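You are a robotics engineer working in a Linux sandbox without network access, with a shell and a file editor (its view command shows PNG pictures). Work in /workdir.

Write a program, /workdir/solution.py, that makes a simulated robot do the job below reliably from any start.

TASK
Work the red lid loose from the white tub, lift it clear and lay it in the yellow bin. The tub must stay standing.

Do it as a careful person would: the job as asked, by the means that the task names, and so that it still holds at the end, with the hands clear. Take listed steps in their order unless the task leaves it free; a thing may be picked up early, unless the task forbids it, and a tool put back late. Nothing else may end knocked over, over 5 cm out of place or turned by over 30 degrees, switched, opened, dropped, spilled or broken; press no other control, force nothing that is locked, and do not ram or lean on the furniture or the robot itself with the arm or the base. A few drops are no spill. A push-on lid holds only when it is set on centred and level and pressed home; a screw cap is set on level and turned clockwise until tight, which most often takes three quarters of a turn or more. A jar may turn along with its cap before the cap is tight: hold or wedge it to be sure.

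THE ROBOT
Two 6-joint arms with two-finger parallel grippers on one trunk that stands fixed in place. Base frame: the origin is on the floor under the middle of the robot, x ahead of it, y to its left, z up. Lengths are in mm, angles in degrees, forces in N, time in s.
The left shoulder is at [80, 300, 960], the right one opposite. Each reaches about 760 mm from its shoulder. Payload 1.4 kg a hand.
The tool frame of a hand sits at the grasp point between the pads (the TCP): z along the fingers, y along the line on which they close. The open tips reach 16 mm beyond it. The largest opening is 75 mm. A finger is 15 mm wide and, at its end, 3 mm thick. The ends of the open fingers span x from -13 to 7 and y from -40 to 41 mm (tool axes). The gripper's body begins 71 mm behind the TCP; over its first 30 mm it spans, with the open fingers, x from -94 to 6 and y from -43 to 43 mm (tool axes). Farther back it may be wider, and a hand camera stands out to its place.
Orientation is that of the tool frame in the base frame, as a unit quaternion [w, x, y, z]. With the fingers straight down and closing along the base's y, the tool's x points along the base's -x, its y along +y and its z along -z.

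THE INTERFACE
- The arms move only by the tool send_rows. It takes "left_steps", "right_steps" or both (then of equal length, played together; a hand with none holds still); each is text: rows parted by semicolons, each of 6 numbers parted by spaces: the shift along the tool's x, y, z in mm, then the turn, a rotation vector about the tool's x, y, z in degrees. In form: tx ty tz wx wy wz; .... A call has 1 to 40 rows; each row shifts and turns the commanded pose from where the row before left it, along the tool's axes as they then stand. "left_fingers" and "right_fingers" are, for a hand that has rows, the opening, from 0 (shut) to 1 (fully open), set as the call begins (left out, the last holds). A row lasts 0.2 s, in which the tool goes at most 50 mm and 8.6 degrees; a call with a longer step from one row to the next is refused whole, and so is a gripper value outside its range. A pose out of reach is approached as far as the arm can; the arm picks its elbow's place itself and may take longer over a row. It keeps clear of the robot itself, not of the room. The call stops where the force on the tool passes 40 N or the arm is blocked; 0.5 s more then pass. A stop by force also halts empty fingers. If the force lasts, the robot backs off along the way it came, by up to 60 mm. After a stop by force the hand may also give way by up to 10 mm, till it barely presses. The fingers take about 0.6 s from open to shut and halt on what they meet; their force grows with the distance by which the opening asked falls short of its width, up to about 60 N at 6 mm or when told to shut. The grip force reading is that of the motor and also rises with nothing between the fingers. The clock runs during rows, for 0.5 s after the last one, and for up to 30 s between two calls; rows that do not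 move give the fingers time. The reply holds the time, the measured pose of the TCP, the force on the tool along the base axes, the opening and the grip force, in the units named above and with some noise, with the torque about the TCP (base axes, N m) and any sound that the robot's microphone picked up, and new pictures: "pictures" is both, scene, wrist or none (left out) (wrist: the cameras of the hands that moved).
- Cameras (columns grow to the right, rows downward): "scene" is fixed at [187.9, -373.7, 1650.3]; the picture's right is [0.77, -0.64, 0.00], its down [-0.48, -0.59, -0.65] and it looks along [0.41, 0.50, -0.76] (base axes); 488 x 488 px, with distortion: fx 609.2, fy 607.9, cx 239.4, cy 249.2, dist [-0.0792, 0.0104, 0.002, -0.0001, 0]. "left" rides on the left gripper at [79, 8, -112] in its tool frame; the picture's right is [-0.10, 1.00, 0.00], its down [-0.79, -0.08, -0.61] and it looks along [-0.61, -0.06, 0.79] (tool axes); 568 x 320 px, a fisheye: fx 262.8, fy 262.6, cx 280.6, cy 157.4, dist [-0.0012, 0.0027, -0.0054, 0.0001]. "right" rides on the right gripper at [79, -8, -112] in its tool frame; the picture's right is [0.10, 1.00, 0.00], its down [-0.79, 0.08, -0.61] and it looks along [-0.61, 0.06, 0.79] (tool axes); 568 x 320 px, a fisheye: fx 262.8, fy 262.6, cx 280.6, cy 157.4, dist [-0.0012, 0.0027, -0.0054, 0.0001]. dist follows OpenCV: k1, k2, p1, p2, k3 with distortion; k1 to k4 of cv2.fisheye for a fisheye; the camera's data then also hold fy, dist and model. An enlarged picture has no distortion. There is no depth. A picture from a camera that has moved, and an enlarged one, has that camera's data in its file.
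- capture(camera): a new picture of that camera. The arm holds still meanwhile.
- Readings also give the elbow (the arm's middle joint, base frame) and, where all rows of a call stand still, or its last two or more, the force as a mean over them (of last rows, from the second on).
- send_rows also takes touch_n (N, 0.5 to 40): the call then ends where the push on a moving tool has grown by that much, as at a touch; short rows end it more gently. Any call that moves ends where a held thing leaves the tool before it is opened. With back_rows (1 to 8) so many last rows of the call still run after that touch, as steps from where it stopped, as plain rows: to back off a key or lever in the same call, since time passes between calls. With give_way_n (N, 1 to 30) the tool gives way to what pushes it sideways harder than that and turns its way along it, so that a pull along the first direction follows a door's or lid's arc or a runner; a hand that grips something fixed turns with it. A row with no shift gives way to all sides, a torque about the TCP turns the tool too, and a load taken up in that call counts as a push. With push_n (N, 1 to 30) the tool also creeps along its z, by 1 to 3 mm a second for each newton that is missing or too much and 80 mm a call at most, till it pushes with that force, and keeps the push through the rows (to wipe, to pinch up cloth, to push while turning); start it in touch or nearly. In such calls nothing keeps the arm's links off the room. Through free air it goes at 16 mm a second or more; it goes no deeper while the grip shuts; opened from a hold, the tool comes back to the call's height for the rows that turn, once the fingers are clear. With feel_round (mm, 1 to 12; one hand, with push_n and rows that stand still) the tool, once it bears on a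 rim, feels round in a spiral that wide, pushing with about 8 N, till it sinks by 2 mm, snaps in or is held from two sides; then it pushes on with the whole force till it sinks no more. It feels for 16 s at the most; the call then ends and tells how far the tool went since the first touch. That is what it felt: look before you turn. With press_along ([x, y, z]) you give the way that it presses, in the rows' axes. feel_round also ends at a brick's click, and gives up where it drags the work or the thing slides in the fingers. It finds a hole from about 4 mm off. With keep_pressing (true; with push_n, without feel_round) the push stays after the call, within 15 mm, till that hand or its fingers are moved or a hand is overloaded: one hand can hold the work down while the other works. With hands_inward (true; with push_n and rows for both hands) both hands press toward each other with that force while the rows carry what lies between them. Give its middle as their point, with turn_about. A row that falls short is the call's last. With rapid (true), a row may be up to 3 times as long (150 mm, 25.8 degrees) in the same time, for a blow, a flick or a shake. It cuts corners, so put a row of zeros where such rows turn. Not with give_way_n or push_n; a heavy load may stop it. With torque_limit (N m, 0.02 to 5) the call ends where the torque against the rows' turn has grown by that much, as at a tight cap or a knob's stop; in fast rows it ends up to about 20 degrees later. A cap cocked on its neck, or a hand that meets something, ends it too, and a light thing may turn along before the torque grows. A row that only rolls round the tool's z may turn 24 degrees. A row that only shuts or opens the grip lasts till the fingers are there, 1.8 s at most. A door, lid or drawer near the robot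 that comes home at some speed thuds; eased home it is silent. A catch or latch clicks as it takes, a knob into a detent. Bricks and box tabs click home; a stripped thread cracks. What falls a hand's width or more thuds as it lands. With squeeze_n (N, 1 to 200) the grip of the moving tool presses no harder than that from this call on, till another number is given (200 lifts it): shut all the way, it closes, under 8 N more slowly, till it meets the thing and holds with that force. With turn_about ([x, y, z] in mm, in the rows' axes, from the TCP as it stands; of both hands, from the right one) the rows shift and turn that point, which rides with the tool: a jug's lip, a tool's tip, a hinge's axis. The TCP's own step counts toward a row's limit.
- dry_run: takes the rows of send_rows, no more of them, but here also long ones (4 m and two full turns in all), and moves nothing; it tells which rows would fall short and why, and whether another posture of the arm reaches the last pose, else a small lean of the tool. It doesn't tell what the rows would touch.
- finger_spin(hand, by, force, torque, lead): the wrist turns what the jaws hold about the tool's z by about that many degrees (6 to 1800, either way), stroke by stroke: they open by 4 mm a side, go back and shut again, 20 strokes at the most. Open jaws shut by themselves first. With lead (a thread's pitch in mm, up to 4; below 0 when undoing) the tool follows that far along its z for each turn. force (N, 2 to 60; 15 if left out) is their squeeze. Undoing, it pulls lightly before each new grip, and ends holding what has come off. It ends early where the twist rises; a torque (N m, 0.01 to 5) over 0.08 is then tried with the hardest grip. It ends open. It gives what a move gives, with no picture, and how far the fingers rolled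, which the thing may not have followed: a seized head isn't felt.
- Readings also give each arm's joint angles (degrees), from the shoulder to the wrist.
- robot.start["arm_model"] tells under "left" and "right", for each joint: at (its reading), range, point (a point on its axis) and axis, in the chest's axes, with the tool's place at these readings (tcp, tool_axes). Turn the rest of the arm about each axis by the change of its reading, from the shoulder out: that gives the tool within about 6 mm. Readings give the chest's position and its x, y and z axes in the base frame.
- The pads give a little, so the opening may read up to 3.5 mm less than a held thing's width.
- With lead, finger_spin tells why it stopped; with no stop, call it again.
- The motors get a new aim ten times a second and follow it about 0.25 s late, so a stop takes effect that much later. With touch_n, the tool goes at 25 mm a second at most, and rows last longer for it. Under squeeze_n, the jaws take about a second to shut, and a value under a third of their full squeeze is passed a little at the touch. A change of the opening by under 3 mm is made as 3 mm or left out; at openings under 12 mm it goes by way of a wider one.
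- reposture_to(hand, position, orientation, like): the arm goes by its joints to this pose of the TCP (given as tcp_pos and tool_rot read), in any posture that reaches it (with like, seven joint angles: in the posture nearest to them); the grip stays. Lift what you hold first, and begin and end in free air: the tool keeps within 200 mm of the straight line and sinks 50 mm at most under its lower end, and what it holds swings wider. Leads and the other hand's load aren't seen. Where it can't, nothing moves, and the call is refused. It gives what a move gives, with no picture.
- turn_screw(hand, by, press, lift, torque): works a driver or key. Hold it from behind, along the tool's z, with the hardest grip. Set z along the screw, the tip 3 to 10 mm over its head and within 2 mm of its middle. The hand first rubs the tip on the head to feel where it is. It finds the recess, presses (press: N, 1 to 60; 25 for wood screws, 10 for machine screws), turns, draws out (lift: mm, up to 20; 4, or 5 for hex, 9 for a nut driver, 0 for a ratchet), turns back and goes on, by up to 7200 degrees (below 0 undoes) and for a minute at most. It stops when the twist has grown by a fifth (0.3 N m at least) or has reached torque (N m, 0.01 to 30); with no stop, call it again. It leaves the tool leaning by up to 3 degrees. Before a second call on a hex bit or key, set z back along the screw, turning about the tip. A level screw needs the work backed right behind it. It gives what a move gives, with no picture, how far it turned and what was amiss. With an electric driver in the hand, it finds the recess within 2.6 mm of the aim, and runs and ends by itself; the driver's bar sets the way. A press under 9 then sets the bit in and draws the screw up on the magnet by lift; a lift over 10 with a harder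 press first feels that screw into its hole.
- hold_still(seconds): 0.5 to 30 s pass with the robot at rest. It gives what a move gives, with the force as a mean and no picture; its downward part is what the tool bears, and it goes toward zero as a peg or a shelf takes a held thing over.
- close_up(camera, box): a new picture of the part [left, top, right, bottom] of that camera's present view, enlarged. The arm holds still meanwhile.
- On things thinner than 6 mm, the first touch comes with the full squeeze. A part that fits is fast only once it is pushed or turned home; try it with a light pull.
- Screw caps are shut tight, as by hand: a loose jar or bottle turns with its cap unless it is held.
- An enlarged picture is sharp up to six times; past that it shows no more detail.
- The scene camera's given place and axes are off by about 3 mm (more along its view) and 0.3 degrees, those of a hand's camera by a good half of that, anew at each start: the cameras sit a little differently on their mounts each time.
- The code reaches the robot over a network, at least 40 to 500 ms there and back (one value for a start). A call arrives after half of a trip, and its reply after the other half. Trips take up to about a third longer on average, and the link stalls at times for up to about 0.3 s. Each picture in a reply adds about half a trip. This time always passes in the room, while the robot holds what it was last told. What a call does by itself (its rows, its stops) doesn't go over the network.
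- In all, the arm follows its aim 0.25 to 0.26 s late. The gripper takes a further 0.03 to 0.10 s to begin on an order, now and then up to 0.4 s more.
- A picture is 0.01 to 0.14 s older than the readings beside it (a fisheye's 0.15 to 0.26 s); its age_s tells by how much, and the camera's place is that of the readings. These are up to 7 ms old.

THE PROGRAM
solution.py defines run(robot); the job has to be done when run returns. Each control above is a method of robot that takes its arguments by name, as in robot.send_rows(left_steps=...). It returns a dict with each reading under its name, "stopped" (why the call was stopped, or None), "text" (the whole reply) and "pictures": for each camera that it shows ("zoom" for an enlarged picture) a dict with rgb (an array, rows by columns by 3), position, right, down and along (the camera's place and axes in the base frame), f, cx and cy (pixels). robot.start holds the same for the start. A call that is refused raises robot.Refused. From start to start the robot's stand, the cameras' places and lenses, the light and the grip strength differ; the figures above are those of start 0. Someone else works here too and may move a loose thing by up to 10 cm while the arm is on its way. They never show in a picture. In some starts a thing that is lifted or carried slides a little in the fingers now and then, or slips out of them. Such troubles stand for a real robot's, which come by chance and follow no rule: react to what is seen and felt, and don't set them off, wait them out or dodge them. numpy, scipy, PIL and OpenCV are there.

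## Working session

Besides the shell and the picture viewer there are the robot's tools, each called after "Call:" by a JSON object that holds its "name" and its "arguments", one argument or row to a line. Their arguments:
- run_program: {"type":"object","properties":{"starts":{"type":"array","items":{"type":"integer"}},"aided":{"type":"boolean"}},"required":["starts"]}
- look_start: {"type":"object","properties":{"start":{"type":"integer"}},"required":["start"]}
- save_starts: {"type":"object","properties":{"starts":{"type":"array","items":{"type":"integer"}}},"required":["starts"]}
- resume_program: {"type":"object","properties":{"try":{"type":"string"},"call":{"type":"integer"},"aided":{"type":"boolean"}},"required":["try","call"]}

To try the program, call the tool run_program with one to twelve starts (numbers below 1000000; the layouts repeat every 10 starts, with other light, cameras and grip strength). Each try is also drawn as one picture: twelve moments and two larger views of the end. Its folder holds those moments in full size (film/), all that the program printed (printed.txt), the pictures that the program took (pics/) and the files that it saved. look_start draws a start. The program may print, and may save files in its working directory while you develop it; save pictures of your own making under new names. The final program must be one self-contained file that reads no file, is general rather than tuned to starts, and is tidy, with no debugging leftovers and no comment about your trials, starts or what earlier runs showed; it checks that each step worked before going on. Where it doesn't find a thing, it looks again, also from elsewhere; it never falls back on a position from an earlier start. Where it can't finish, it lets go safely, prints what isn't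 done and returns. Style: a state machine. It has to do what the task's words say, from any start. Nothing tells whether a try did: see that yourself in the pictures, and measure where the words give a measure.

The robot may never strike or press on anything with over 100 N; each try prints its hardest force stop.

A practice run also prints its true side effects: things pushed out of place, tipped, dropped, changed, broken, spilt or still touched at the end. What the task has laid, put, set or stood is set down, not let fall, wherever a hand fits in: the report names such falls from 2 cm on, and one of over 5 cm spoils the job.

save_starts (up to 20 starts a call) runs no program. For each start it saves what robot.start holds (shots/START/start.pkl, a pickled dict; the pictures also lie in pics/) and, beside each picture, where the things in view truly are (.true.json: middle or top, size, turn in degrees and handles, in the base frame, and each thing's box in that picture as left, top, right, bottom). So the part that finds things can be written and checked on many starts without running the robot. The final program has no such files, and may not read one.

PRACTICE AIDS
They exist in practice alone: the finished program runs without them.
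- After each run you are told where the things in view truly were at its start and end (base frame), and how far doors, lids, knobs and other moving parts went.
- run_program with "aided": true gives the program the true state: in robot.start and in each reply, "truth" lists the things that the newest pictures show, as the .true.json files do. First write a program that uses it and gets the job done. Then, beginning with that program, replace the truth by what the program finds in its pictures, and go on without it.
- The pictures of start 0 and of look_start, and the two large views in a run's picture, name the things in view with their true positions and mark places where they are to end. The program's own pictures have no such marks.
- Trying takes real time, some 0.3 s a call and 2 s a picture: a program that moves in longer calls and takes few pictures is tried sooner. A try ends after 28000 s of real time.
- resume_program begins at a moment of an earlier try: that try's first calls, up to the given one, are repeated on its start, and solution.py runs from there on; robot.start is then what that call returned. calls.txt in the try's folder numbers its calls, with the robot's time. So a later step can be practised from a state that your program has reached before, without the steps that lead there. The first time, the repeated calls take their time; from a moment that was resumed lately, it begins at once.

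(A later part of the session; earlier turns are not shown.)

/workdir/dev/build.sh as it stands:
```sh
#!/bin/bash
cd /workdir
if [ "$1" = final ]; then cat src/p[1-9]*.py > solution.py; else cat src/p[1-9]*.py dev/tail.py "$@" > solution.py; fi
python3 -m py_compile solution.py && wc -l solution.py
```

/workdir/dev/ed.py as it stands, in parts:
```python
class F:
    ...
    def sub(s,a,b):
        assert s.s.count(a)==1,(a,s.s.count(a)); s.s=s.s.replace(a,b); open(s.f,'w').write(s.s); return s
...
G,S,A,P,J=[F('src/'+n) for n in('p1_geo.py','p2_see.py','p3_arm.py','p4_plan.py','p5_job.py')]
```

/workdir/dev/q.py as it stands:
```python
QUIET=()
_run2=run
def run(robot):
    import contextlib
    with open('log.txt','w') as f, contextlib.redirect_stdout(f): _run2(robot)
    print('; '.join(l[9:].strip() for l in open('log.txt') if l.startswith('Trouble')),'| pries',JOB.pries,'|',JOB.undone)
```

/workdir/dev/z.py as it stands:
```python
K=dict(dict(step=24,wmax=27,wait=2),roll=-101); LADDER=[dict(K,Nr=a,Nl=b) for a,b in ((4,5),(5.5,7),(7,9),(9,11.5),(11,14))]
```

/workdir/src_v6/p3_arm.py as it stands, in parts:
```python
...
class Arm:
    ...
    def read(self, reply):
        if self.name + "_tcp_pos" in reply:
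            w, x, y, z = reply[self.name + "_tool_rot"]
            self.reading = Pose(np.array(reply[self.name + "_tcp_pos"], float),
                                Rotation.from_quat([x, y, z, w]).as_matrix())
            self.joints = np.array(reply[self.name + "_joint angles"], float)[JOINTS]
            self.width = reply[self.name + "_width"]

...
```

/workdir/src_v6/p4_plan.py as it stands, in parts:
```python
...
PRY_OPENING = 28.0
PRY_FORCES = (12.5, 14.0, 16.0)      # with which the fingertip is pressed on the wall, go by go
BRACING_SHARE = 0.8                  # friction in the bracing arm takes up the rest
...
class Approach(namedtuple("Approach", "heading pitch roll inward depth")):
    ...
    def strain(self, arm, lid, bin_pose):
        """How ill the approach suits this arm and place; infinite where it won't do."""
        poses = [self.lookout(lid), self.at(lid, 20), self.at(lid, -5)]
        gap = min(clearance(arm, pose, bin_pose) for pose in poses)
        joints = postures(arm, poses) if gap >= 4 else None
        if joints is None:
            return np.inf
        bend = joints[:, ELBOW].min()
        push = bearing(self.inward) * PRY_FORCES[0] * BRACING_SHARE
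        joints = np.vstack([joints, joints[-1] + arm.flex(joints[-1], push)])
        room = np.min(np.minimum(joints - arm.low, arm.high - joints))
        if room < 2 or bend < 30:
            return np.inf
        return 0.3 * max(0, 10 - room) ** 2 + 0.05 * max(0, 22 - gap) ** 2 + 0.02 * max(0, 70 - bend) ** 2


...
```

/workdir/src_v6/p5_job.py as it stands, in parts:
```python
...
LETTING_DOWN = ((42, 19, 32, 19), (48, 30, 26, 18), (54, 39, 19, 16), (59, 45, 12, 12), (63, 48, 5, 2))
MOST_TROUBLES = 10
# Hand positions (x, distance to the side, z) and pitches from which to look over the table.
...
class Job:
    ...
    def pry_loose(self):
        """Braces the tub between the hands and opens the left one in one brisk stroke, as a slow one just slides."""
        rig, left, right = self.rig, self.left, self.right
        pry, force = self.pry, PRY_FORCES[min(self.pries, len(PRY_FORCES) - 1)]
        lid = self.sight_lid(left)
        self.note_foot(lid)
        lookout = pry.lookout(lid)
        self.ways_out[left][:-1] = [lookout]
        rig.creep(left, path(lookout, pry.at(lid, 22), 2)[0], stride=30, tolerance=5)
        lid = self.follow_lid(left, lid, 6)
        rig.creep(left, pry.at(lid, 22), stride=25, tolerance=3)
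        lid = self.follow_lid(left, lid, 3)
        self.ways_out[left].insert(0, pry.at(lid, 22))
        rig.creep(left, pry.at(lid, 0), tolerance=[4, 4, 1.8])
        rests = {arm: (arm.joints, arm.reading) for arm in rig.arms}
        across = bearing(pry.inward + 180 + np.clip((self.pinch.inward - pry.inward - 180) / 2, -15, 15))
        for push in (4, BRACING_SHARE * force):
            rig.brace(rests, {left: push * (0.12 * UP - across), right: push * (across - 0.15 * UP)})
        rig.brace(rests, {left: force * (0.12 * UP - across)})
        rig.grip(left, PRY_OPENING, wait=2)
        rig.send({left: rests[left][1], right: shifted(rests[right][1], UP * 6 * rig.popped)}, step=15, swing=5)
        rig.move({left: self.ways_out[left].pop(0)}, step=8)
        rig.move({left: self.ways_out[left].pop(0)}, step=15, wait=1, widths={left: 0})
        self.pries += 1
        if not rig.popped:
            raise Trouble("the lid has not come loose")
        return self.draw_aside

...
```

```bash
cd /workdir; cat dev/z2.py; cat dev/lad2.sh; cat dev/ed.py; cat dev/tail.py | head -120
```

```text
import contextlib
OUT=[]
def tub(): return np.array(JOB.rig.robot.truth['stock tub']['centre'])
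def go(self,c0,first):
    rig, left, right = self.rig, self.left, self.right
    c=dict(depth=15.5,upl=.12,upr=-.15,wmax=26,step=4.5,Nr=11,Nl=14,slant=38,roll=-102,pitch=0,wait=1,dh=0); c.update(c0)
    pry = self.pry._replace(depth=c['depth'],heading=self.pry.heading+c['dh'],inward=self.pry.heading+c['dh']-c['slant'],roll=c['roll'],pitch=c['pitch'])
    if first:
        lid = self.sight_lid(left); lookout = pry.lookout(lid)
        rig.creep(left, path(lookout, pry.at(lid, 22), 2)[0], stride=30, tolerance=5)
    else: lid=self.last
    lid = self.follow_lid(left, lid, 6)
    rig.creep(left, pry.at(lid, 22), stride=25, tolerance=3)
    lid = self.follow_lid(left, lid, 3); self.last=lid
    rig.creep(left, pry.at(lid, 0), tolerance=[4, 4, 1.8])
    rests = {arm: (arm.joints, arm.reading) for arm in rig.arms}
    across = bearing(pry.inward + 180 + np.clip((self.pinch.inward - pry.inward - 180) / 2, -15, 15))
    t0=tub(); r0=right.pose.p
    for push in sorted({min(4,c['Nr']), c['Nr']}):
        rig.brace(rests, {left: push * (c['upl'] * UP - across), right: push * (across + c['upr'] * UP)})
    if c['Nl']>c['Nr']: rig.brace(rests, {left: c['Nl'] * (c['upl'] * UP - across)})
    width = 4; zs=[]; ts=[]; N=[]
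    while width < c['wmax'] and not rig.popped:
        if len(zs) in c.get('zoom',()): rig.robot.close_up(camera='left',box=[225,75,335,165])
        width += c['step']
        rep=None; rig.grip(left, width, wait=c['wait']); zs.append(lid[2]-left.pose.p[2]); ts.append(tub()[2]-850)
    OUT.append(f"{c['Nl']} {'POP' if rig.popped else 'no'} z{zs[-1]:.0f} tub {''.join('%x'%min(15,x) for x in map(int,ts))}" if zs else 'POP in brace')
    rig.send({left: rests[left][1], right: rests[right][1]}, step=15, swing=5)
    rig.move({left: pry.at(lid,22)}, step=8,wait=1)
    rig.grip(left,0,wait=3)
def pry_loose(self):
    for i,c in enumerate(LADDER):
        go(self,c,i==0)
        if self.rig.popped: break
Job.pry_loose=pry_loose
MOST_TROUBLES=1
def run(robot):
    with open('log.txt','w') as f, contextlib.redirect_stdout(f): _run(Spy(robot))
    print(' ; '.join(OUT))
#!/bin/bash
cd /workdir
echo "K=dict(dict(step=24,wmax=27,wait=2),$1); LADDER=[dict(K,Nr=a,Nl=b) for a,b in (${2:-(4,5),(5.5,7),(7,9),(9,11.5),(11,14)})]" > dev/z.py
dev/build.sh dev/z2.py dev/z.py >/dev/null
class F:
    def __init__(s,f): s.f='/workdir/'+f; s.s=open(s.f).read()
    def sub(s,a,b):
        assert s.s.count(a)==1,(a,s.s.count(a)); s.s=s.s.replace(a,b); open(s.f,'w').write(s.s); return s
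    def between(s,a,b,new):
        i=s.s.index(a); j=s.s.index(b,i) if b else len(s.s); s.s=s.s[:i]+new+s.s[j:]; open(s.f,'w').write(s.s); return s
G,S,A,P,J=[F('src/'+n) for n in('p1_geo.py','p2_see.py','p3_arm.py','p4_plan.py','p5_job.py')]


# ======== DEV ONLY ========
import pickle,inspect,json
np.set_printoptions(precision=1,suppress=True,linewidth=200)
QUIET=()
def tilt_of(pose): return float(np.degrees(np.arccos(min(1.0, abs(pose.R[2, 2])))))
class Spy:
    def __init__(s,r):
        s.r=r; s.start=dict(r.start); s.Refused=r.Refused; s.n=0; s.truth={}; s.last={}
        if 'arm_model' not in s.start:
            z=pickle.load(open('/workdir/shots/0/start.pkl','rb'))
            for k in('arm_model','chest position','chest axes'): s.start.setdefault(k,z[k])
        s.tr(r.start)
    def tr(s,rep):
        tr=rep.get('truth')
        if not tr: return
        for t in (tr['things'] if isinstance(tr,dict) else tr): s.truth[t['name']]=t
        o=''
        for k in('stock tub','stock tub lid','dispatch bin'):
            t=s.truth.get(k)
            if t:
                x=f" {k[-3:]} {np.array(t['centre'],int)} t{t.get('tilt')} y{t.get('yaw'):.0f}"
                if x!=s.last.get(k): o+=x
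                s.last[k]=x
        if o: print('      T',o)
    def __getattr__(s,name):
        def call(**kw):
            rep=getattr(s.r,name)(**kw); s.n+=1
            who=[f.function for f in inspect.stack()[1:6] if f.function not in('send','call','run','_run','<module>')][:2]
            if name=='send_rows':
                for a in JOB.rig.arms:
                    if a.name+'_steps' in kw:
                        q0=a.joints; p0=a.reading; a.read(rep); J=a.forward(a.joints)[1]
                        tw=lambda A,B: np.degrees(np.linalg.solve(J,np.r_[(A.p-B.p)/1000,np.radians(turn_vector(A.R@B.R.T))]))
                        open('joints.jsonl','a').write(json.dumps(dict(n=s.n,arm=a.name,who=who,q=a.joints.tolist(),dq=(a.joints-q0).tolist(),lag=tw(a.command,a.reading).tolist(),e=(a.reading.p-a.command.p).tolist()))+'\n')
                for a in JOB.rig.arms:
                    h=a.name
                    if h+'_steps' in kw and who[0] not in QUIET:
                        a.read(rep)
                        print(f"[{s.n}] {rep['t']:.0f}s {'<'.join(who)} {h[0]} p{a.pose.p} a{hand_angles(a.pose.R)} e{a.reading.p-a.command.p} F{np.array(rep[h+'_force'])} w{a.width} g{rep[h+'_gripper_force']:.0f}")
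            else: print(f"[{s.n}] {name} {kw} {'<'.join(who)}")
            if rep.get('stopped'): print('     STOP',rep['stopped'])
            for l in rep['text'].split('\n'):
                if l.startswith('heard') or 'reach' in l or 'left the' in l or 'slip' in l: print('     |',l[:300])
            if who[0] not in QUIET: s.tr(rep)
            return rep
        return call
def _wrap(name):
    f=globals()[name]
    def g(*a,**k):
        r=f(*a,**k)
        print('        ',name,'None' if r is None else f"{r.p} t{tilt_of(r):.0f} rot{turn_vector(r.R)} cost {r.cost:.1f} mis {r.misfit:.2f} seen {r.seen:.2f}")
        return r
    globals()[name]=g
for _n in('find_lid','track_lid','find_bin','find_held_lid'): _wrap(_n)
_plan=Job.plan
def _p(s):
    r=_plan(s); print('   PLAN',np.array(s.pinch),np.array(s.pry),'skew',turn_vector(s.right.skew),turn_vector(s.left.skew),'off',list(s.offsets.values())); return r
Job.plan=_p
_init=Job.__init__
def _i(s,r):
    global JOB
    JOB=s; _init(s,r)
Job.__init__=_i
_run=run
def run(robot):
    _run(Spy(robot))
```

```bash
cd /workdir; cat > /tmp/e.py <<'EOF'
exec(open('/workdir/dev/ed.py').read())
P.sub("PRY_FORCES = (12.5, 14.0, 16.0)      # with which the fingertip is pressed on the wall, go by go",
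      "PRY_FORCES = (5.0, 7.0, 9.0, 12.5)   # with which the fingertip is pressed on the wall, taken in turn")
P.sub("PRY_FORCES[0] * BRACING_SHARE","max(PRY_FORCES) * BRACING_SHARE")
J.sub("PRY_FORCES[min(self.pries, len(PRY_FORCES) - 1)]","PRY_FORCES[self.pries % len(PRY_FORCES)]")
J.sub("MOST_TROUBLES = 10","MOST_TROUBLES = 12")
EOF
python3 /tmp/e.py; dev/build.sh dev/q.py
```

```text
1095 solution.py
```

Call:
{"name": "run_program", "arguments": {
  "starts": [1100,2201,3302,4403,5504,6605,7706,8807,9908,11009]
}}

```text
start 1100: the program ran to its end; ended at 197 s after 154 calls; force stops 0; side effects: none; picture: runs/062_start1100/film.png
truly, at the start (base frame, mm): stock tub middle [600.0, 100.0, 850.0], turned 90.0 degrees; dispatch bin middle [640.0, -170.0, 840.0], turned 90.0 degrees; stock tub lid middle [600.0, 100.0, 898.0], turned 90.0 degrees; cut lining piece middle [659.0, 411.0, 800.0], its own corners [[805.0, 264.0, 800.0], [786.0, 564.0, 800.0], [523.0, 554.0, 800.0], [541.0, 254.0, 800.0]], 100% lying open; top thread cupboard drawer middle [621.0, 350.0, 630.0], slid to 0.0 (shut 0.0, open 308.0); impulse sealer cord middle [698.0, -552.0, 895.0]
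truly, at the end (base frame, mm): stock tub middle [599.0, 106.0, 850.0], turned 90.0 degrees; dispatch bin middle [639.0, -170.0, 840.0], turned 90.0 degrees; stock tub lid middle [662.0, -171.0, 809.0], turned 40.0 degrees; cut lining piece middle [659.0, 411.0, 800.0], its own corners [[805.0, 264.0, 800.0], [786.0, 564.0, 800.0], [523.0, 554.0, 800.0], [541.0, 254.0, 800.0]], 100% lying open; impulse sealer cord middle [698.0, -552.0, 895.0]; top thread cupboard drawer middle [621.0, 350.0, 630.0], slid to 0.0 (shut 0.0, open 308.0); impulse sealer plug middle [888.0, -520.0, 1020.0], turned -90.0 degrees
truly, parts that move: top thread cupboard drawer slides from 0 (shut) to 308 (open) mm: 0 at the start, 0 to 0 on the way, 0 at the end; right thread cupboard door turns from 0 (shut) to 108 (open) degrees: 0 at the start, 0 to 0 on the way, 0 at the end
the lid has not come loose | pries 2 | None

start 2201: the program ran to its end; ended at 211 s after 156 calls; force stops 0; side effects: none; picture: runs/062_start2201/film.png
truly, at the start (base frame, mm): stock tub middle [650.0, 150.0, 850.0], turned 90.0 degrees; stock tub lid middle [650.0, 150.0, 898.0], turned 90.0 degrees; dispatch bin middle [690.0, -120.0, 840.0], turned 90.0 degrees; cut lining piece middle [709.0, 461.0, 800.0], its own corners [[855.0, 314.0, 800.0], [836.0, 614.0, 800.0], [573.0, 604.0, 800.0], [591.0, 304.0, 800.0]], 100% lying open; top thread cupboard drawer middle [671.0, 400.0, 630.0], slid to 0.0 (shut 0.0, open 308.0); impulse sealer cord middle [748.0, -502.0, 895.0]; impulse sealer middle [480.0, -730.0, 925.0], turned 90.0 degrees
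truly, at the end (base frame, mm): stock tub middle [646.0, 160.0, 850.0], turned 90.0 degrees; dispatch bin middle [689.0, -120.0, 840.0], turned 90.0 degrees; stock tub lid middle [716.0, -119.0, 809.0], turned 41.0 degrees; cut lining piece middle [709.0, 461.0, 800.0], its own corners [[855.0, 314.0, 800.0], [836.0, 614.0, 800.0], [573.0, 604.0, 800.0], [591.0, 304.0, 800.0]], 100% lying open; impulse sealer cord middle [748.0, -502.0, 895.0]; top thread cupboard drawer middle [671.0, 400.0, 630.0], slid to 0.0 (shut 0.0, open 308.0); impulse sealer plug middle [938.0, -470.0, 1020.0], turned -90.0 degrees
truly, parts that move: top thread cupboard drawer slides from 0 (shut) to 308 (open) mm: 0 at the start, 0 to 0 on the way, 0 at the end; right thread cupboard door turns from 0 (shut) to 108 (open) degrees: 0 at the start, 0 to 0 on the way, 0 at the end
the lid has not come loose | pries 2 | None

start 3302: the program ran to its end; ended at 229 s after 147 calls; force stops 0; side effects: none; picture: runs/062_start3302/film.png
truly, at the start (base frame, mm): stock tub middle [650.0, 50.0, 850.0], turned 90.0 degrees; dispatch bin middle [690.0, -220.0, 840.0], turned 90.0 degrees; cut lining piece middle [709.0, 361.0, 800.0], its own corners [[855.0, 214.0, 800.0], [836.0, 514.0, 800.0], [573.0, 504.0, 800.0], [591.0, 204.0, 800.0]], 100% lying open; stock tub lid middle [650.0, 50.0, 898.0], turned 90.0 degrees; top thread cupboard drawer middle [671.0, 300.0, 630.0], slid to 0.0 (shut 0.0, open 308.0); sealer timer middle [435.0, -735.0, 901.0], turned to 0.0 degrees (shut 0.0, open 180.0)
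truly, at the end (base frame, mm): stock tub middle [650.0, 59.0, 850.0], turned 93.0 degrees; dispatch bin middle [689.0, -220.0, 840.0], turned 90.0 degrees; stock tub lid middle [713.0, -222.0, 809.0], turned 37.0 degrees; cut lining piece middle [709.0, 361.0, 800.0], its own corners [[855.0, 214.0, 800.0], [836.0, 514.0, 800.0], [573.0, 504.0, 800.0], [591.0, 204.0, 800.0]], 100% lying open; impulse sealer cord middle [748.0, -602.0, 895.0]; top thread cupboard drawer middle [671.0, 300.0, 630.0], slid to 0.0 (shut 0.0, open 308.0); impulse sealer plug middle [938.0, -570.0, 1020.0], turned -90.0 degrees
truly, parts that move: top thread cupboard drawer slides from 0 (shut) to 308 (open) mm: 0 at the start, 0 to 0 on the way, 0 at the end; sealer timer turns from 0 (shut) to 180 (open) degrees: 0 at the start, 0 to 0 on the way, 0 at the end; right thread cupboard door turns from 0 (shut) to 108 (open) degrees: 0 at the start, 0 to 0 on the way, 0 at the end
the lid has not come loose | pries 2 | None

start 4403: the program ran to its end; ended at 124 s after 97 calls; force stops 0; side effects: none; picture: runs/062_start4403/film.png
truly, at the start (base frame, mm): stock tub middle [650.0, 100.0, 850.0], turned 90.0 degrees; stock tub lid middle [650.0, 100.0, 898.0], turned 90.0 degrees; dispatch bin middle [690.0, -170.0, 840.0], turned 90.0 degrees; cut lining piece middle [709.0, 411.0, 800.0], its own corners [[855.0, 264.0, 800.0], [836.0, 564.0, 800.0], [573.0, 554.0, 800.0], [591.0, 254.0, 800.0]], 100% lying open; top thread cupboard drawer middle [671.0, 350.0, 630.0], slid to 0.0 (shut 0.0, open 308.0); sealer timer middle [435.0, -685.0, 901.0], turned to 0.0 degrees (shut 0.0, open 180.0); impulse sealer cord middle [748.0, -552.0, 895.0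]
truly, at the end (base frame, mm): stock tub middle [652.0, 104.0, 850.0], turned 89.0 degrees; dispatch bin middle [689.0, -170.0, 840.0], turned 90.0 degrees; stock tub lid middle [716.0, -173.0, 809.0], turned 39.0 degrees; cut lining piece middle [709.0, 411.0, 800.0], its own corners [[855.0, 264.0, 800.0], [836.0, 564.0, 800.0], [573.0, 554.0, 800.0], [591.0, 254.0, 800.0]], 100% lying open; impulse sealer cord middle [748.0, -552.0, 895.0]; top thread cupboard drawer middle [671.0, 350.0, 630.0], slid to 0.0 (shut 0.0, open 308.0); impulse sealer plug middle [938.0, -520.0, 1020.0], turned -90.0 degrees
truly, parts that move: top thread cupboard drawer slides from 0 (shut) to 308 (open) mm: 0 at the start, 0 to 0 on the way, 0 at the end; sealer timer turns from 0 (shut) to 180 (open) degrees: 0 at the start, 0 to 0 on the way, 0 at the end; right thread cupboard door turns from 0 (shut) to 108 (open) degrees: 0 at the start, 0 to 0 on the way, 0 at the end
 | pries 1 | None

start 5504: the program ran to its end; ended at 114 s after 101 calls; force stops 0; side effects: none; picture: runs/062_start5504/film.png
truly, at the start (base frame, mm): stock tub middle [600.0, 100.0, 850.0], turned 90.0 degrees; dispatch bin middle [640.0, -170.0, 840.0], turned 90.0 degrees; stock tub lid middle [600.0, 100.0, 898.0], turned 90.0 degrees; cut lining piece middle [659.0, 411.0, 800.0], its own corners [[805.0, 264.0, 800.0], [786.0, 564.0, 800.0], [523.0, 554.0, 800.0], [541.0, 254.0, 800.0]], 100% lying open; top thread cupboard drawer middle [621.0, 350.0, 630.0], slid to 0.0 (shut 0.0, open 308.0); impulse sealer cord middle [698.0, -552.0, 895.0]
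truly, at the end (base frame, mm): stock tub middle [601.0, 102.0, 850.0], turned 91.0 degrees; dispatch bin middle [640.0, -170.0, 840.0], turned 90.0 degrees; stock tub lid middle [661.0, -173.0, 809.0], turned 39.0 degrees; cut lining piece middle [659.0, 411.0, 800.0], its own corners [[805.0, 264.0, 800.0], [786.0, 564.0, 800.0], [523.0, 554.0, 800.0], [541.0, 254.0, 800.0]], 100% lying open; impulse sealer cord middle [698.0, -552.0, 895.0]; top thread cupboard drawer middle [621.0, 350.0, 630.0], slid to 0.0 (shut 0.0, open 308.0); impulse sealer plug middle [888.0, -520.0, 1020.0], turned -90.0 degrees
truly, parts that move: top thread cupboard drawer slides from 0 (shut) to 308 (open) mm: 0 at the start, 0 to 0 on the way, 0 at the end; right thread cupboard door turns from 0 (shut) to 108 (open) degrees: 0 at the start, 0 to 0 on the way, 0 at the end
 | pries 1 | None

start 6605: the program ran to its end; ended at 164 s after 159 calls; force stops 0; side effects: none; picture: runs/062_start6605/film.png
truly, at the start (base frame, mm): stock tub middle [650.0, 150.0, 850.0], turned 90.0 degrees; stock tub lid middle [650.0, 150.0, 898.0], turned 90.0 degrees; dispatch bin middle [690.0, -120.0, 840.0], turned 90.0 degrees; cut lining piece middle [709.0, 461.0, 800.0], its own corners [[855.0, 314.0, 800.0], [836.0, 614.0, 800.0], [573.0, 604.0, 800.0], [591.0, 304.0, 800.0]], 100% lying open; top thread cupboard drawer middle [671.0, 400.0, 630.0], slid to 0.0 (shut 0.0, open 308.0); impulse sealer cord middle [748.0, -502.0, 895.0]; impulse sealer middle [480.0, -730.0, 925.0], turned 90.0 degrees
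truly, at the end (base frame, mm): stock tub middle [650.0, 154.0, 850.0], turned 90.0 degrees; dispatch bin middle [690.0, -120.0, 840.0], turned 90.0 degrees; stock tub lid middle [713.0, -118.0, 809.0], turned 42.0 degrees; cut lining piece middle [709.0, 461.0, 800.0], its own corners [[855.0, 314.0, 800.0], [836.0, 614.0, 800.0], [573.0, 604.0, 800.0], [591.0, 304.0, 800.0]], 100% lying open; impulse sealer cord middle [748.0, -502.0, 895.0]; top thread cupboard drawer middle [671.0, 400.0, 630.0], slid to 0.0 (shut 0.0, open 308.0); impulse sealer plug middle [938.0, -470.0, 1020.0], turned -90.0 degrees
truly, parts that move: top thread cupboard drawer slides from 0 (shut) to 308 (open) mm: 0 at the start, 0 to 0 on the way, 0 at the end; right thread cupboard door turns from 0 (shut) to 108 (open) degrees: 0 at the start, 0 to 0 on the way, 0 at the end
the lid has not come loose | pries 2 | None

start 7706: the program ran to its end; ended at 135 s after 98 calls; force stops 0; side effects: none; picture: runs/062_start7706/film.png
truly, at the start (base frame, mm): stock tub middle [650.0, 50.0, 850.0], turned 90.0 degrees; dispatch bin middle [690.0, -220.0, 840.0], turned 90.0 degrees; cut lining piece middle [709.0, 361.0, 800.0], its own corners [[855.0, 214.0, 800.0], [836.0, 514.0, 800.0], [573.0, 504.0, 800.0], [591.0, 204.0, 800.0]], 100% lying open; stock tub lid middle [650.0, 50.0, 898.0], turned 90.0 degrees; top thread cupboard drawer middle [671.0, 300.0, 630.0], slid to 0.0 (shut 0.0, open 308.0)
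truly, at the end (base frame, mm): stock tub middle [649.0, 54.0, 850.0], turned 91.0 degrees; dispatch bin middle [690.0, -220.0, 840.0], turned 90.0 degrees; stock tub lid middle [715.0, -222.0, 809.0], turned 40.0 degrees; cut lining piece middle [709.0, 361.0, 800.0], its own corners [[855.0, 214.0, 800.0], [836.0, 514.0, 800.0], [573.0, 504.0, 800.0], [591.0, 204.0, 800.0]], 100% lying open; impulse sealer cord middle [748.0, -602.0, 895.0]; top thread cupboard drawer middle [671.0, 300.0, 630.0], slid to 0.0 (shut 0.0, open 308.0); impulse sealer plug middle [938.0, -570.0, 1020.0], turned -90.0 degrees
truly, parts that move: top thread cupboard drawer slides from 0 (shut) to 308 (open) mm: 0 at the start, 0 to 0 on the way, 0 at the end; right thread cupboard door turns from 0 (shut) to 108 (open) degrees: 0 at the start, 0 to 0 on the way, 0 at the end
 | pries 1 | None

start 8807: the program ran to its end; ended at 97 s after 93 calls; force stops 0; side effects: none; picture: runs/062_start8807/film.png
truly, at the start (base frame, mm): stock tub middle [650.0, 100.0, 850.0], turned 90.0 degrees; stock tub lid middle [650.0, 100.0, 898.0], turned 90.0 degrees; dispatch bin middle [690.0, -170.0, 840.0], turned 90.0 degrees; cut lining piece middle [709.0, 411.0, 800.0], its own corners [[855.0, 264.0, 800.0], [836.0, 564.0, 800.0], [573.0, 554.0, 800.0], [591.0, 254.0, 800.0]], 100% lying open; top thread cupboard drawer middle [671.0, 350.0, 630.0], slid to 0.0 (shut 0.0, open 308.0); impulse sealer cord middle [748.0, -552.0, 895.0]
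truly, at the end (base frame, mm): stock tub middle [649.0, 102.0, 850.0], turned 90.0 degrees; dispatch bin middle [689.0, -170.0, 840.0], turned 90.0 degrees; stock tub lid middle [714.0, -171.0, 809.0], turned 41.0 degrees; cut lining piece middle [709.0, 411.0, 800.0], its own corners [[855.0, 264.0, 800.0], [836.0, 564.0, 800.0], [573.0, 554.0, 800.0], [591.0, 254.0, 800.0]], 100% lying open; impulse sealer cord middle [748.0, -552.0, 895.0]; top thread cupboard drawer middle [671.0, 350.0, 630.0], slid to 0.0 (shut 0.0, open 308.0); impulse sealer plug middle [938.0, -520.0, 1020.0], turned -90.0 degrees
truly, parts that move: top thread cupboard drawer slides from 0 (shut) to 308 (open) mm: 0 at the start, 0 to 0 on the way, 0 at the end; right thread cupboard door turns from 0 (shut) to 108 (open) degrees: 0 at the start, 0 to 0 on the way, 0 at the end
 | pries 1 | None

start 9908: the program ran to its end; ended at 101 s after 100 calls; force stops 0; side effects: none; picture: runs/062_start9908/film.png
truly, at the start (base frame, mm): stock tub middle [600.0, 100.0, 850.0], turned 90.0 degrees; dispatch bin middle [640.0, -170.0, 840.0], turned 90.0 degrees; stock tub lid middle [600.0, 100.0, 898.0], turned 90.0 degrees; cut lining piece middle [659.0, 411.0, 800.0], its own corners [[805.0, 264.0, 800.0], [786.0, 564.0, 800.0], [523.0, 554.0, 800.0], [541.0, 254.0, 800.0]], 100% lying open; top thread cupboard drawer middle [621.0, 350.0, 630.0], slid to 0.0 (shut 0.0, open 308.0); impulse sealer cord middle [698.0, -552.0, 895.0]
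truly, at the end (base frame, mm): stock tub middle [598.0, 104.0, 850.0], turned 91.0 degrees; dispatch bin middle [634.0, -171.0, 840.0], turned 90.0 degrees; stock tub lid middle [654.0, -173.0, 809.0], turned 42.0 degrees; cut lining piece middle [659.0, 411.0, 800.0], its own corners [[805.0, 264.0, 800.0], [786.0, 564.0, 800.0], [523.0, 554.0, 800.0], [541.0, 254.0, 800.0]], 100% lying open; impulse sealer cord middle [698.0, -552.0, 895.0]; top thread cupboard drawer middle [621.0, 350.0, 630.0], slid to 0.0 (shut 0.0, open 308.0); impulse sealer plug middle [888.0, -520.0, 1020.0], turned -90.0 degrees
truly, parts that move: top thread cupboard drawer slides from 0 (shut) to 308 (open) mm: 0 at the start, 0 to 0 on the way, 0 at the end; right thread cupboard door turns from 0 (shut) to 108 (open) degrees: 0 at the start, 0 to 0 on the way, 0 at the end
 | pries 1 | None

start 11009: the program ran to its end; ended at 187 s after 158 calls; force stops 0; side effects: none; picture: runs/062_start11009/film.png
truly, at the start (base frame, mm): stock tub middle [650.0, 150.0, 850.0], turned 90.0 degrees; stock tub lid middle [650.0, 150.0, 898.0], turned 90.0 degrees; dispatch bin middle [690.0, -120.0, 840.0], turned 90.0 degrees; cut lining piece middle [709.0, 461.0, 800.0], its own corners [[855.0, 314.0, 800.0], [836.0, 614.0, 800.0], [573.0, 604.0, 800.0], [591.0, 304.0, 800.0]], 100% lying open; top thread cupboard drawer middle [671.0, 400.0, 630.0], slid to 0.0 (shut 0.0, open 308.0); impulse sealer cord middle [748.0, -502.0, 895.0]; impulse sealer middle [480.0, -730.0, 925.0], turned 90.0 degrees
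truly, at the end (base frame, mm): stock tub middle [647.0, 159.0, 850.0], turned 92.0 degrees; dispatch bin middle [690.0, -120.0, 840.0], turned 90.0 degrees; stock tub lid middle [713.0, -121.0, 809.0], turned 40.0 degrees; cut lining piece middle [709.0, 461.0, 800.0], its own corners [[855.0, 314.0, 800.0], [836.0, 614.0, 800.0], [573.0, 604.0, 800.0], [591.0, 304.0, 800.0]], 100% lying open; impulse sealer cord middle [748.0, -502.0, 895.0]; top thread cupboard drawer middle [671.0, 400.0, 630.0], slid to 0.0 (shut 0.0, open 308.0); impulse sealer plug middle [938.0, -470.0, 1020.0], turned -90.0 degrees
truly, parts that move: top thread cupboard drawer slides from 0 (shut) to 308 (open) mm: 0 at the start, 0 to 0 on the way, 0 at the end; right thread cupboard door turns from 0 (shut) to 108 (open) degrees: 0 at the start, 0 to 0 on the way, 0 at the end
the lid has not come loose | pries 2 | None
```

```bash
cd /workdir; python3 dev/goes2.py 062
```

```text
 1100 no depth 18.6>18.8 slant 42 r 67.2 a[-64.8 -0.1 -101.1]>[0.1 -100.5] F[-0.4 3.2 1. ] in2.6 | R dz 1.6 a[50.9 -0.5 -90.1] F[-0.6 -2.6 0.1] opp 2
 11009 no depth 18.5>17.3 slant 40 r 65.3 a[-60.5 0. -101.2]>[-0.1 -100.6] F[-5.3 2.6 1.1] in2.9 | R dz -1.1 a[50.7 0. -90.3] F[1.8 -1.5 -0.2] opp 7
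 2201 no depth 17.5>18.4 slant 42 r 64.8 a[-60.4 0. -100.8]>[0.1 -100.2] F[-0.3 3.9 0.3] in2.9 | R dz 0.4 a[50.2 -0.3 -90. ] F[1.1 -1.8 -0.3] opp 7
 3302 no depth 16.9>15.0 slant 39 r 60.6 a[-56. -0. -101.4]>[-0.2 -100.9] F[-2.4 3.1 1.7] in7.3 | R dz -0.1 a[50.9 -0.6 -90.1] F[-1.9 -3.7 1.1] opp 7
 6605 no depth 17.9>17.3 slant 42 r 65.1 a[-60.5 0.4 -101.5]>[0. -101.1] F[2.5 5.1 -0.2] in2.3 | R dz -3.1 a[50.7 -0.2 -90.3] F[-0.2 -3.1 0.7] opp 7
 1100 POP depth 18.7>17.1 slant 41 r 65.9 a[-65.3 -0.1 -101. ]>[-0.1 -100.5] F[2.5 6.1 -1.3] in3.4 | R dz 1.4 a[50.7 -0.8 -90.2] F[-1.2 -4.6 1. ] opp 2
 11009 POP depth 19.5>16.4 slant 41 r 63.8 a[-59.8 0. -100.3]>[-0.4 -99.6] F[-1.5 5.8 -0.7] in3.3 | R dz -1.4 a[50.9 -0.2 -90.1] F[0.2 -3.7 0.7] opp 2
 2201 POP depth 17.1>16.0 slant 40 r 63.7 a[-60.6 0.2 -101.3]>[0.1 -100.3] F[-0.5 5.1 -0.1] in4.0 | R dz 0.4 a[50.7 -0.7 -90.4] F[0.2 -4.2 -0.6] opp 2
 3302 POP depth 16.7>15.0 slant 39 r 60.7 a[-56.3 -0.2 -100.8]>[-0.4 -100.3] F[2.8 6.1 -2.2] in6.6 | R dz -1.1 a[56.4 -0.2 -90.3] F[-2.2 -5. 1.8] opp 7
 4403 POP depth 16.4>16.3 slant 40 r 64.5 a[-60.5 0. -101.2]>[0. -101.1] F[0.3 4.7 1. ] in2.9 | R dz 2.1 a[50.7 -0.3 -90. ] F[-1.6 -4.2 2. ] opp 7
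 5504 POP depth 18.7>18.3 slant 42 r 65.1 a[-65.5 -0. -100.7]>[0.1 -100.9] F[1.7 4.2 -0.5] in2.3 | R dz -0.9 a[50.7 -0.1 -90.2] F[-1.6 -3.7 1.8] opp 2
 6605 POP depth 17.5>13.9 slant 40 r 64.2 a[-60.6 -0.2 -101. ]>[-0.4 -100. ] F[1.2 5.9 -1.7] in4.0 | R dz -3.1 a[50.3 -0.3 -90.1] F[-0.5 -4.9 0.2] opp 2
 7706 POP depth 16.3>16.1 slant 39 r 62.4 a[-55.7 -0.3 -100.8]>[-0.3 -100.5] F[1.4 4.2 -0.3] in5.2 | R dz -3.2 a[50.7 0.1 -90.1] F[0.3 -2.2 0.3] opp 7
 8807 POP depth 19.5>17.7 slant 41 r 65.3 a[-60.3 0.2 -101. ]>[-0.1 -101.1] F[-0.6 3.2 -0.2] in2.2 | R dz 0.5 a[50.4 -0.7 -90.6] F[-1.1 -3.8 1. ] opp 7
 9908 POP depth 17.0>18.1 slant 41 r 65.7 a[-64.7 -0.3 -100.4]>[-0.1 -100.4] F[1.6 4.5 -0.5] in2.4 | R dz 0.3 a[50.5 -0.7 -90.3] F[-2.8 -2.8 1.4] opp 2
```

View /workdir/runs/062_start9908/film.png

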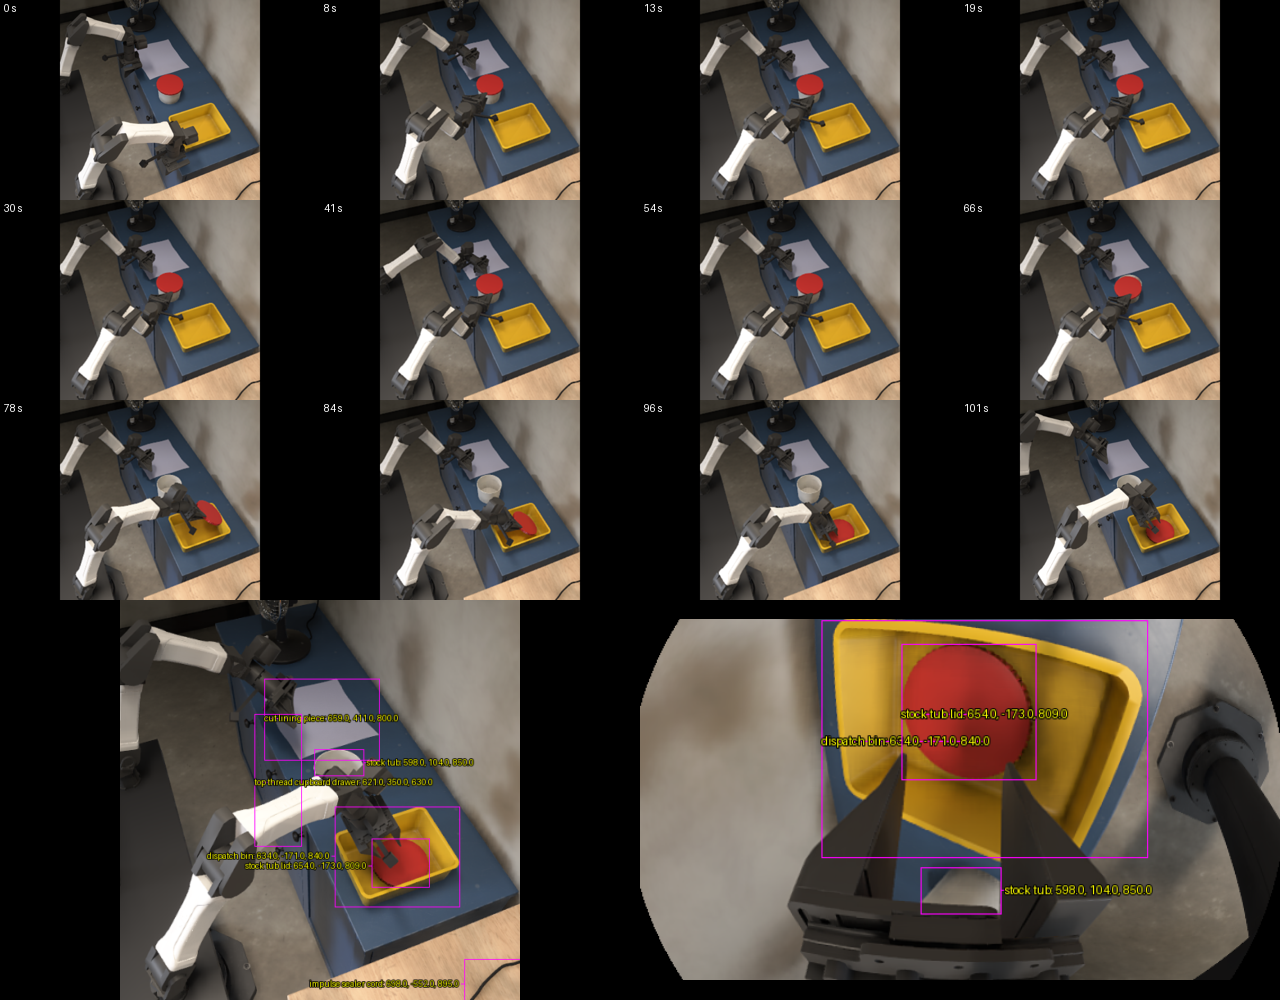

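```bash
cd /workdir; cat > /tmp/e.py <<'EOF'
exec(open('/workdir/dev/ed.py').read())
P.sub("PRY_FORCES = (5.0, 7.0, 9.0, 12.5)   #","PRY_FORCES = (7.0, 9.0, 5.5, 12.5)   #")
EOF
python3 /tmp/e.py; cp -r src src_v7; dev/build.sh final; awk 'length>120' solution.py; python3 -m pyflakes solution.py 2>&1 | head; grep -n "open(\|pickle\|truth\|print(" solution.py; md5sum solution.py
```

```text
1021 solution.py
python3.13: No module named pyflakes
1019:            print("Trouble:", trouble)
1021:    print(f"Not done: {job.undone}." if job.undone else "Done.")
a3a579b0c273834d6066c9af34b835d5  solution.py
```

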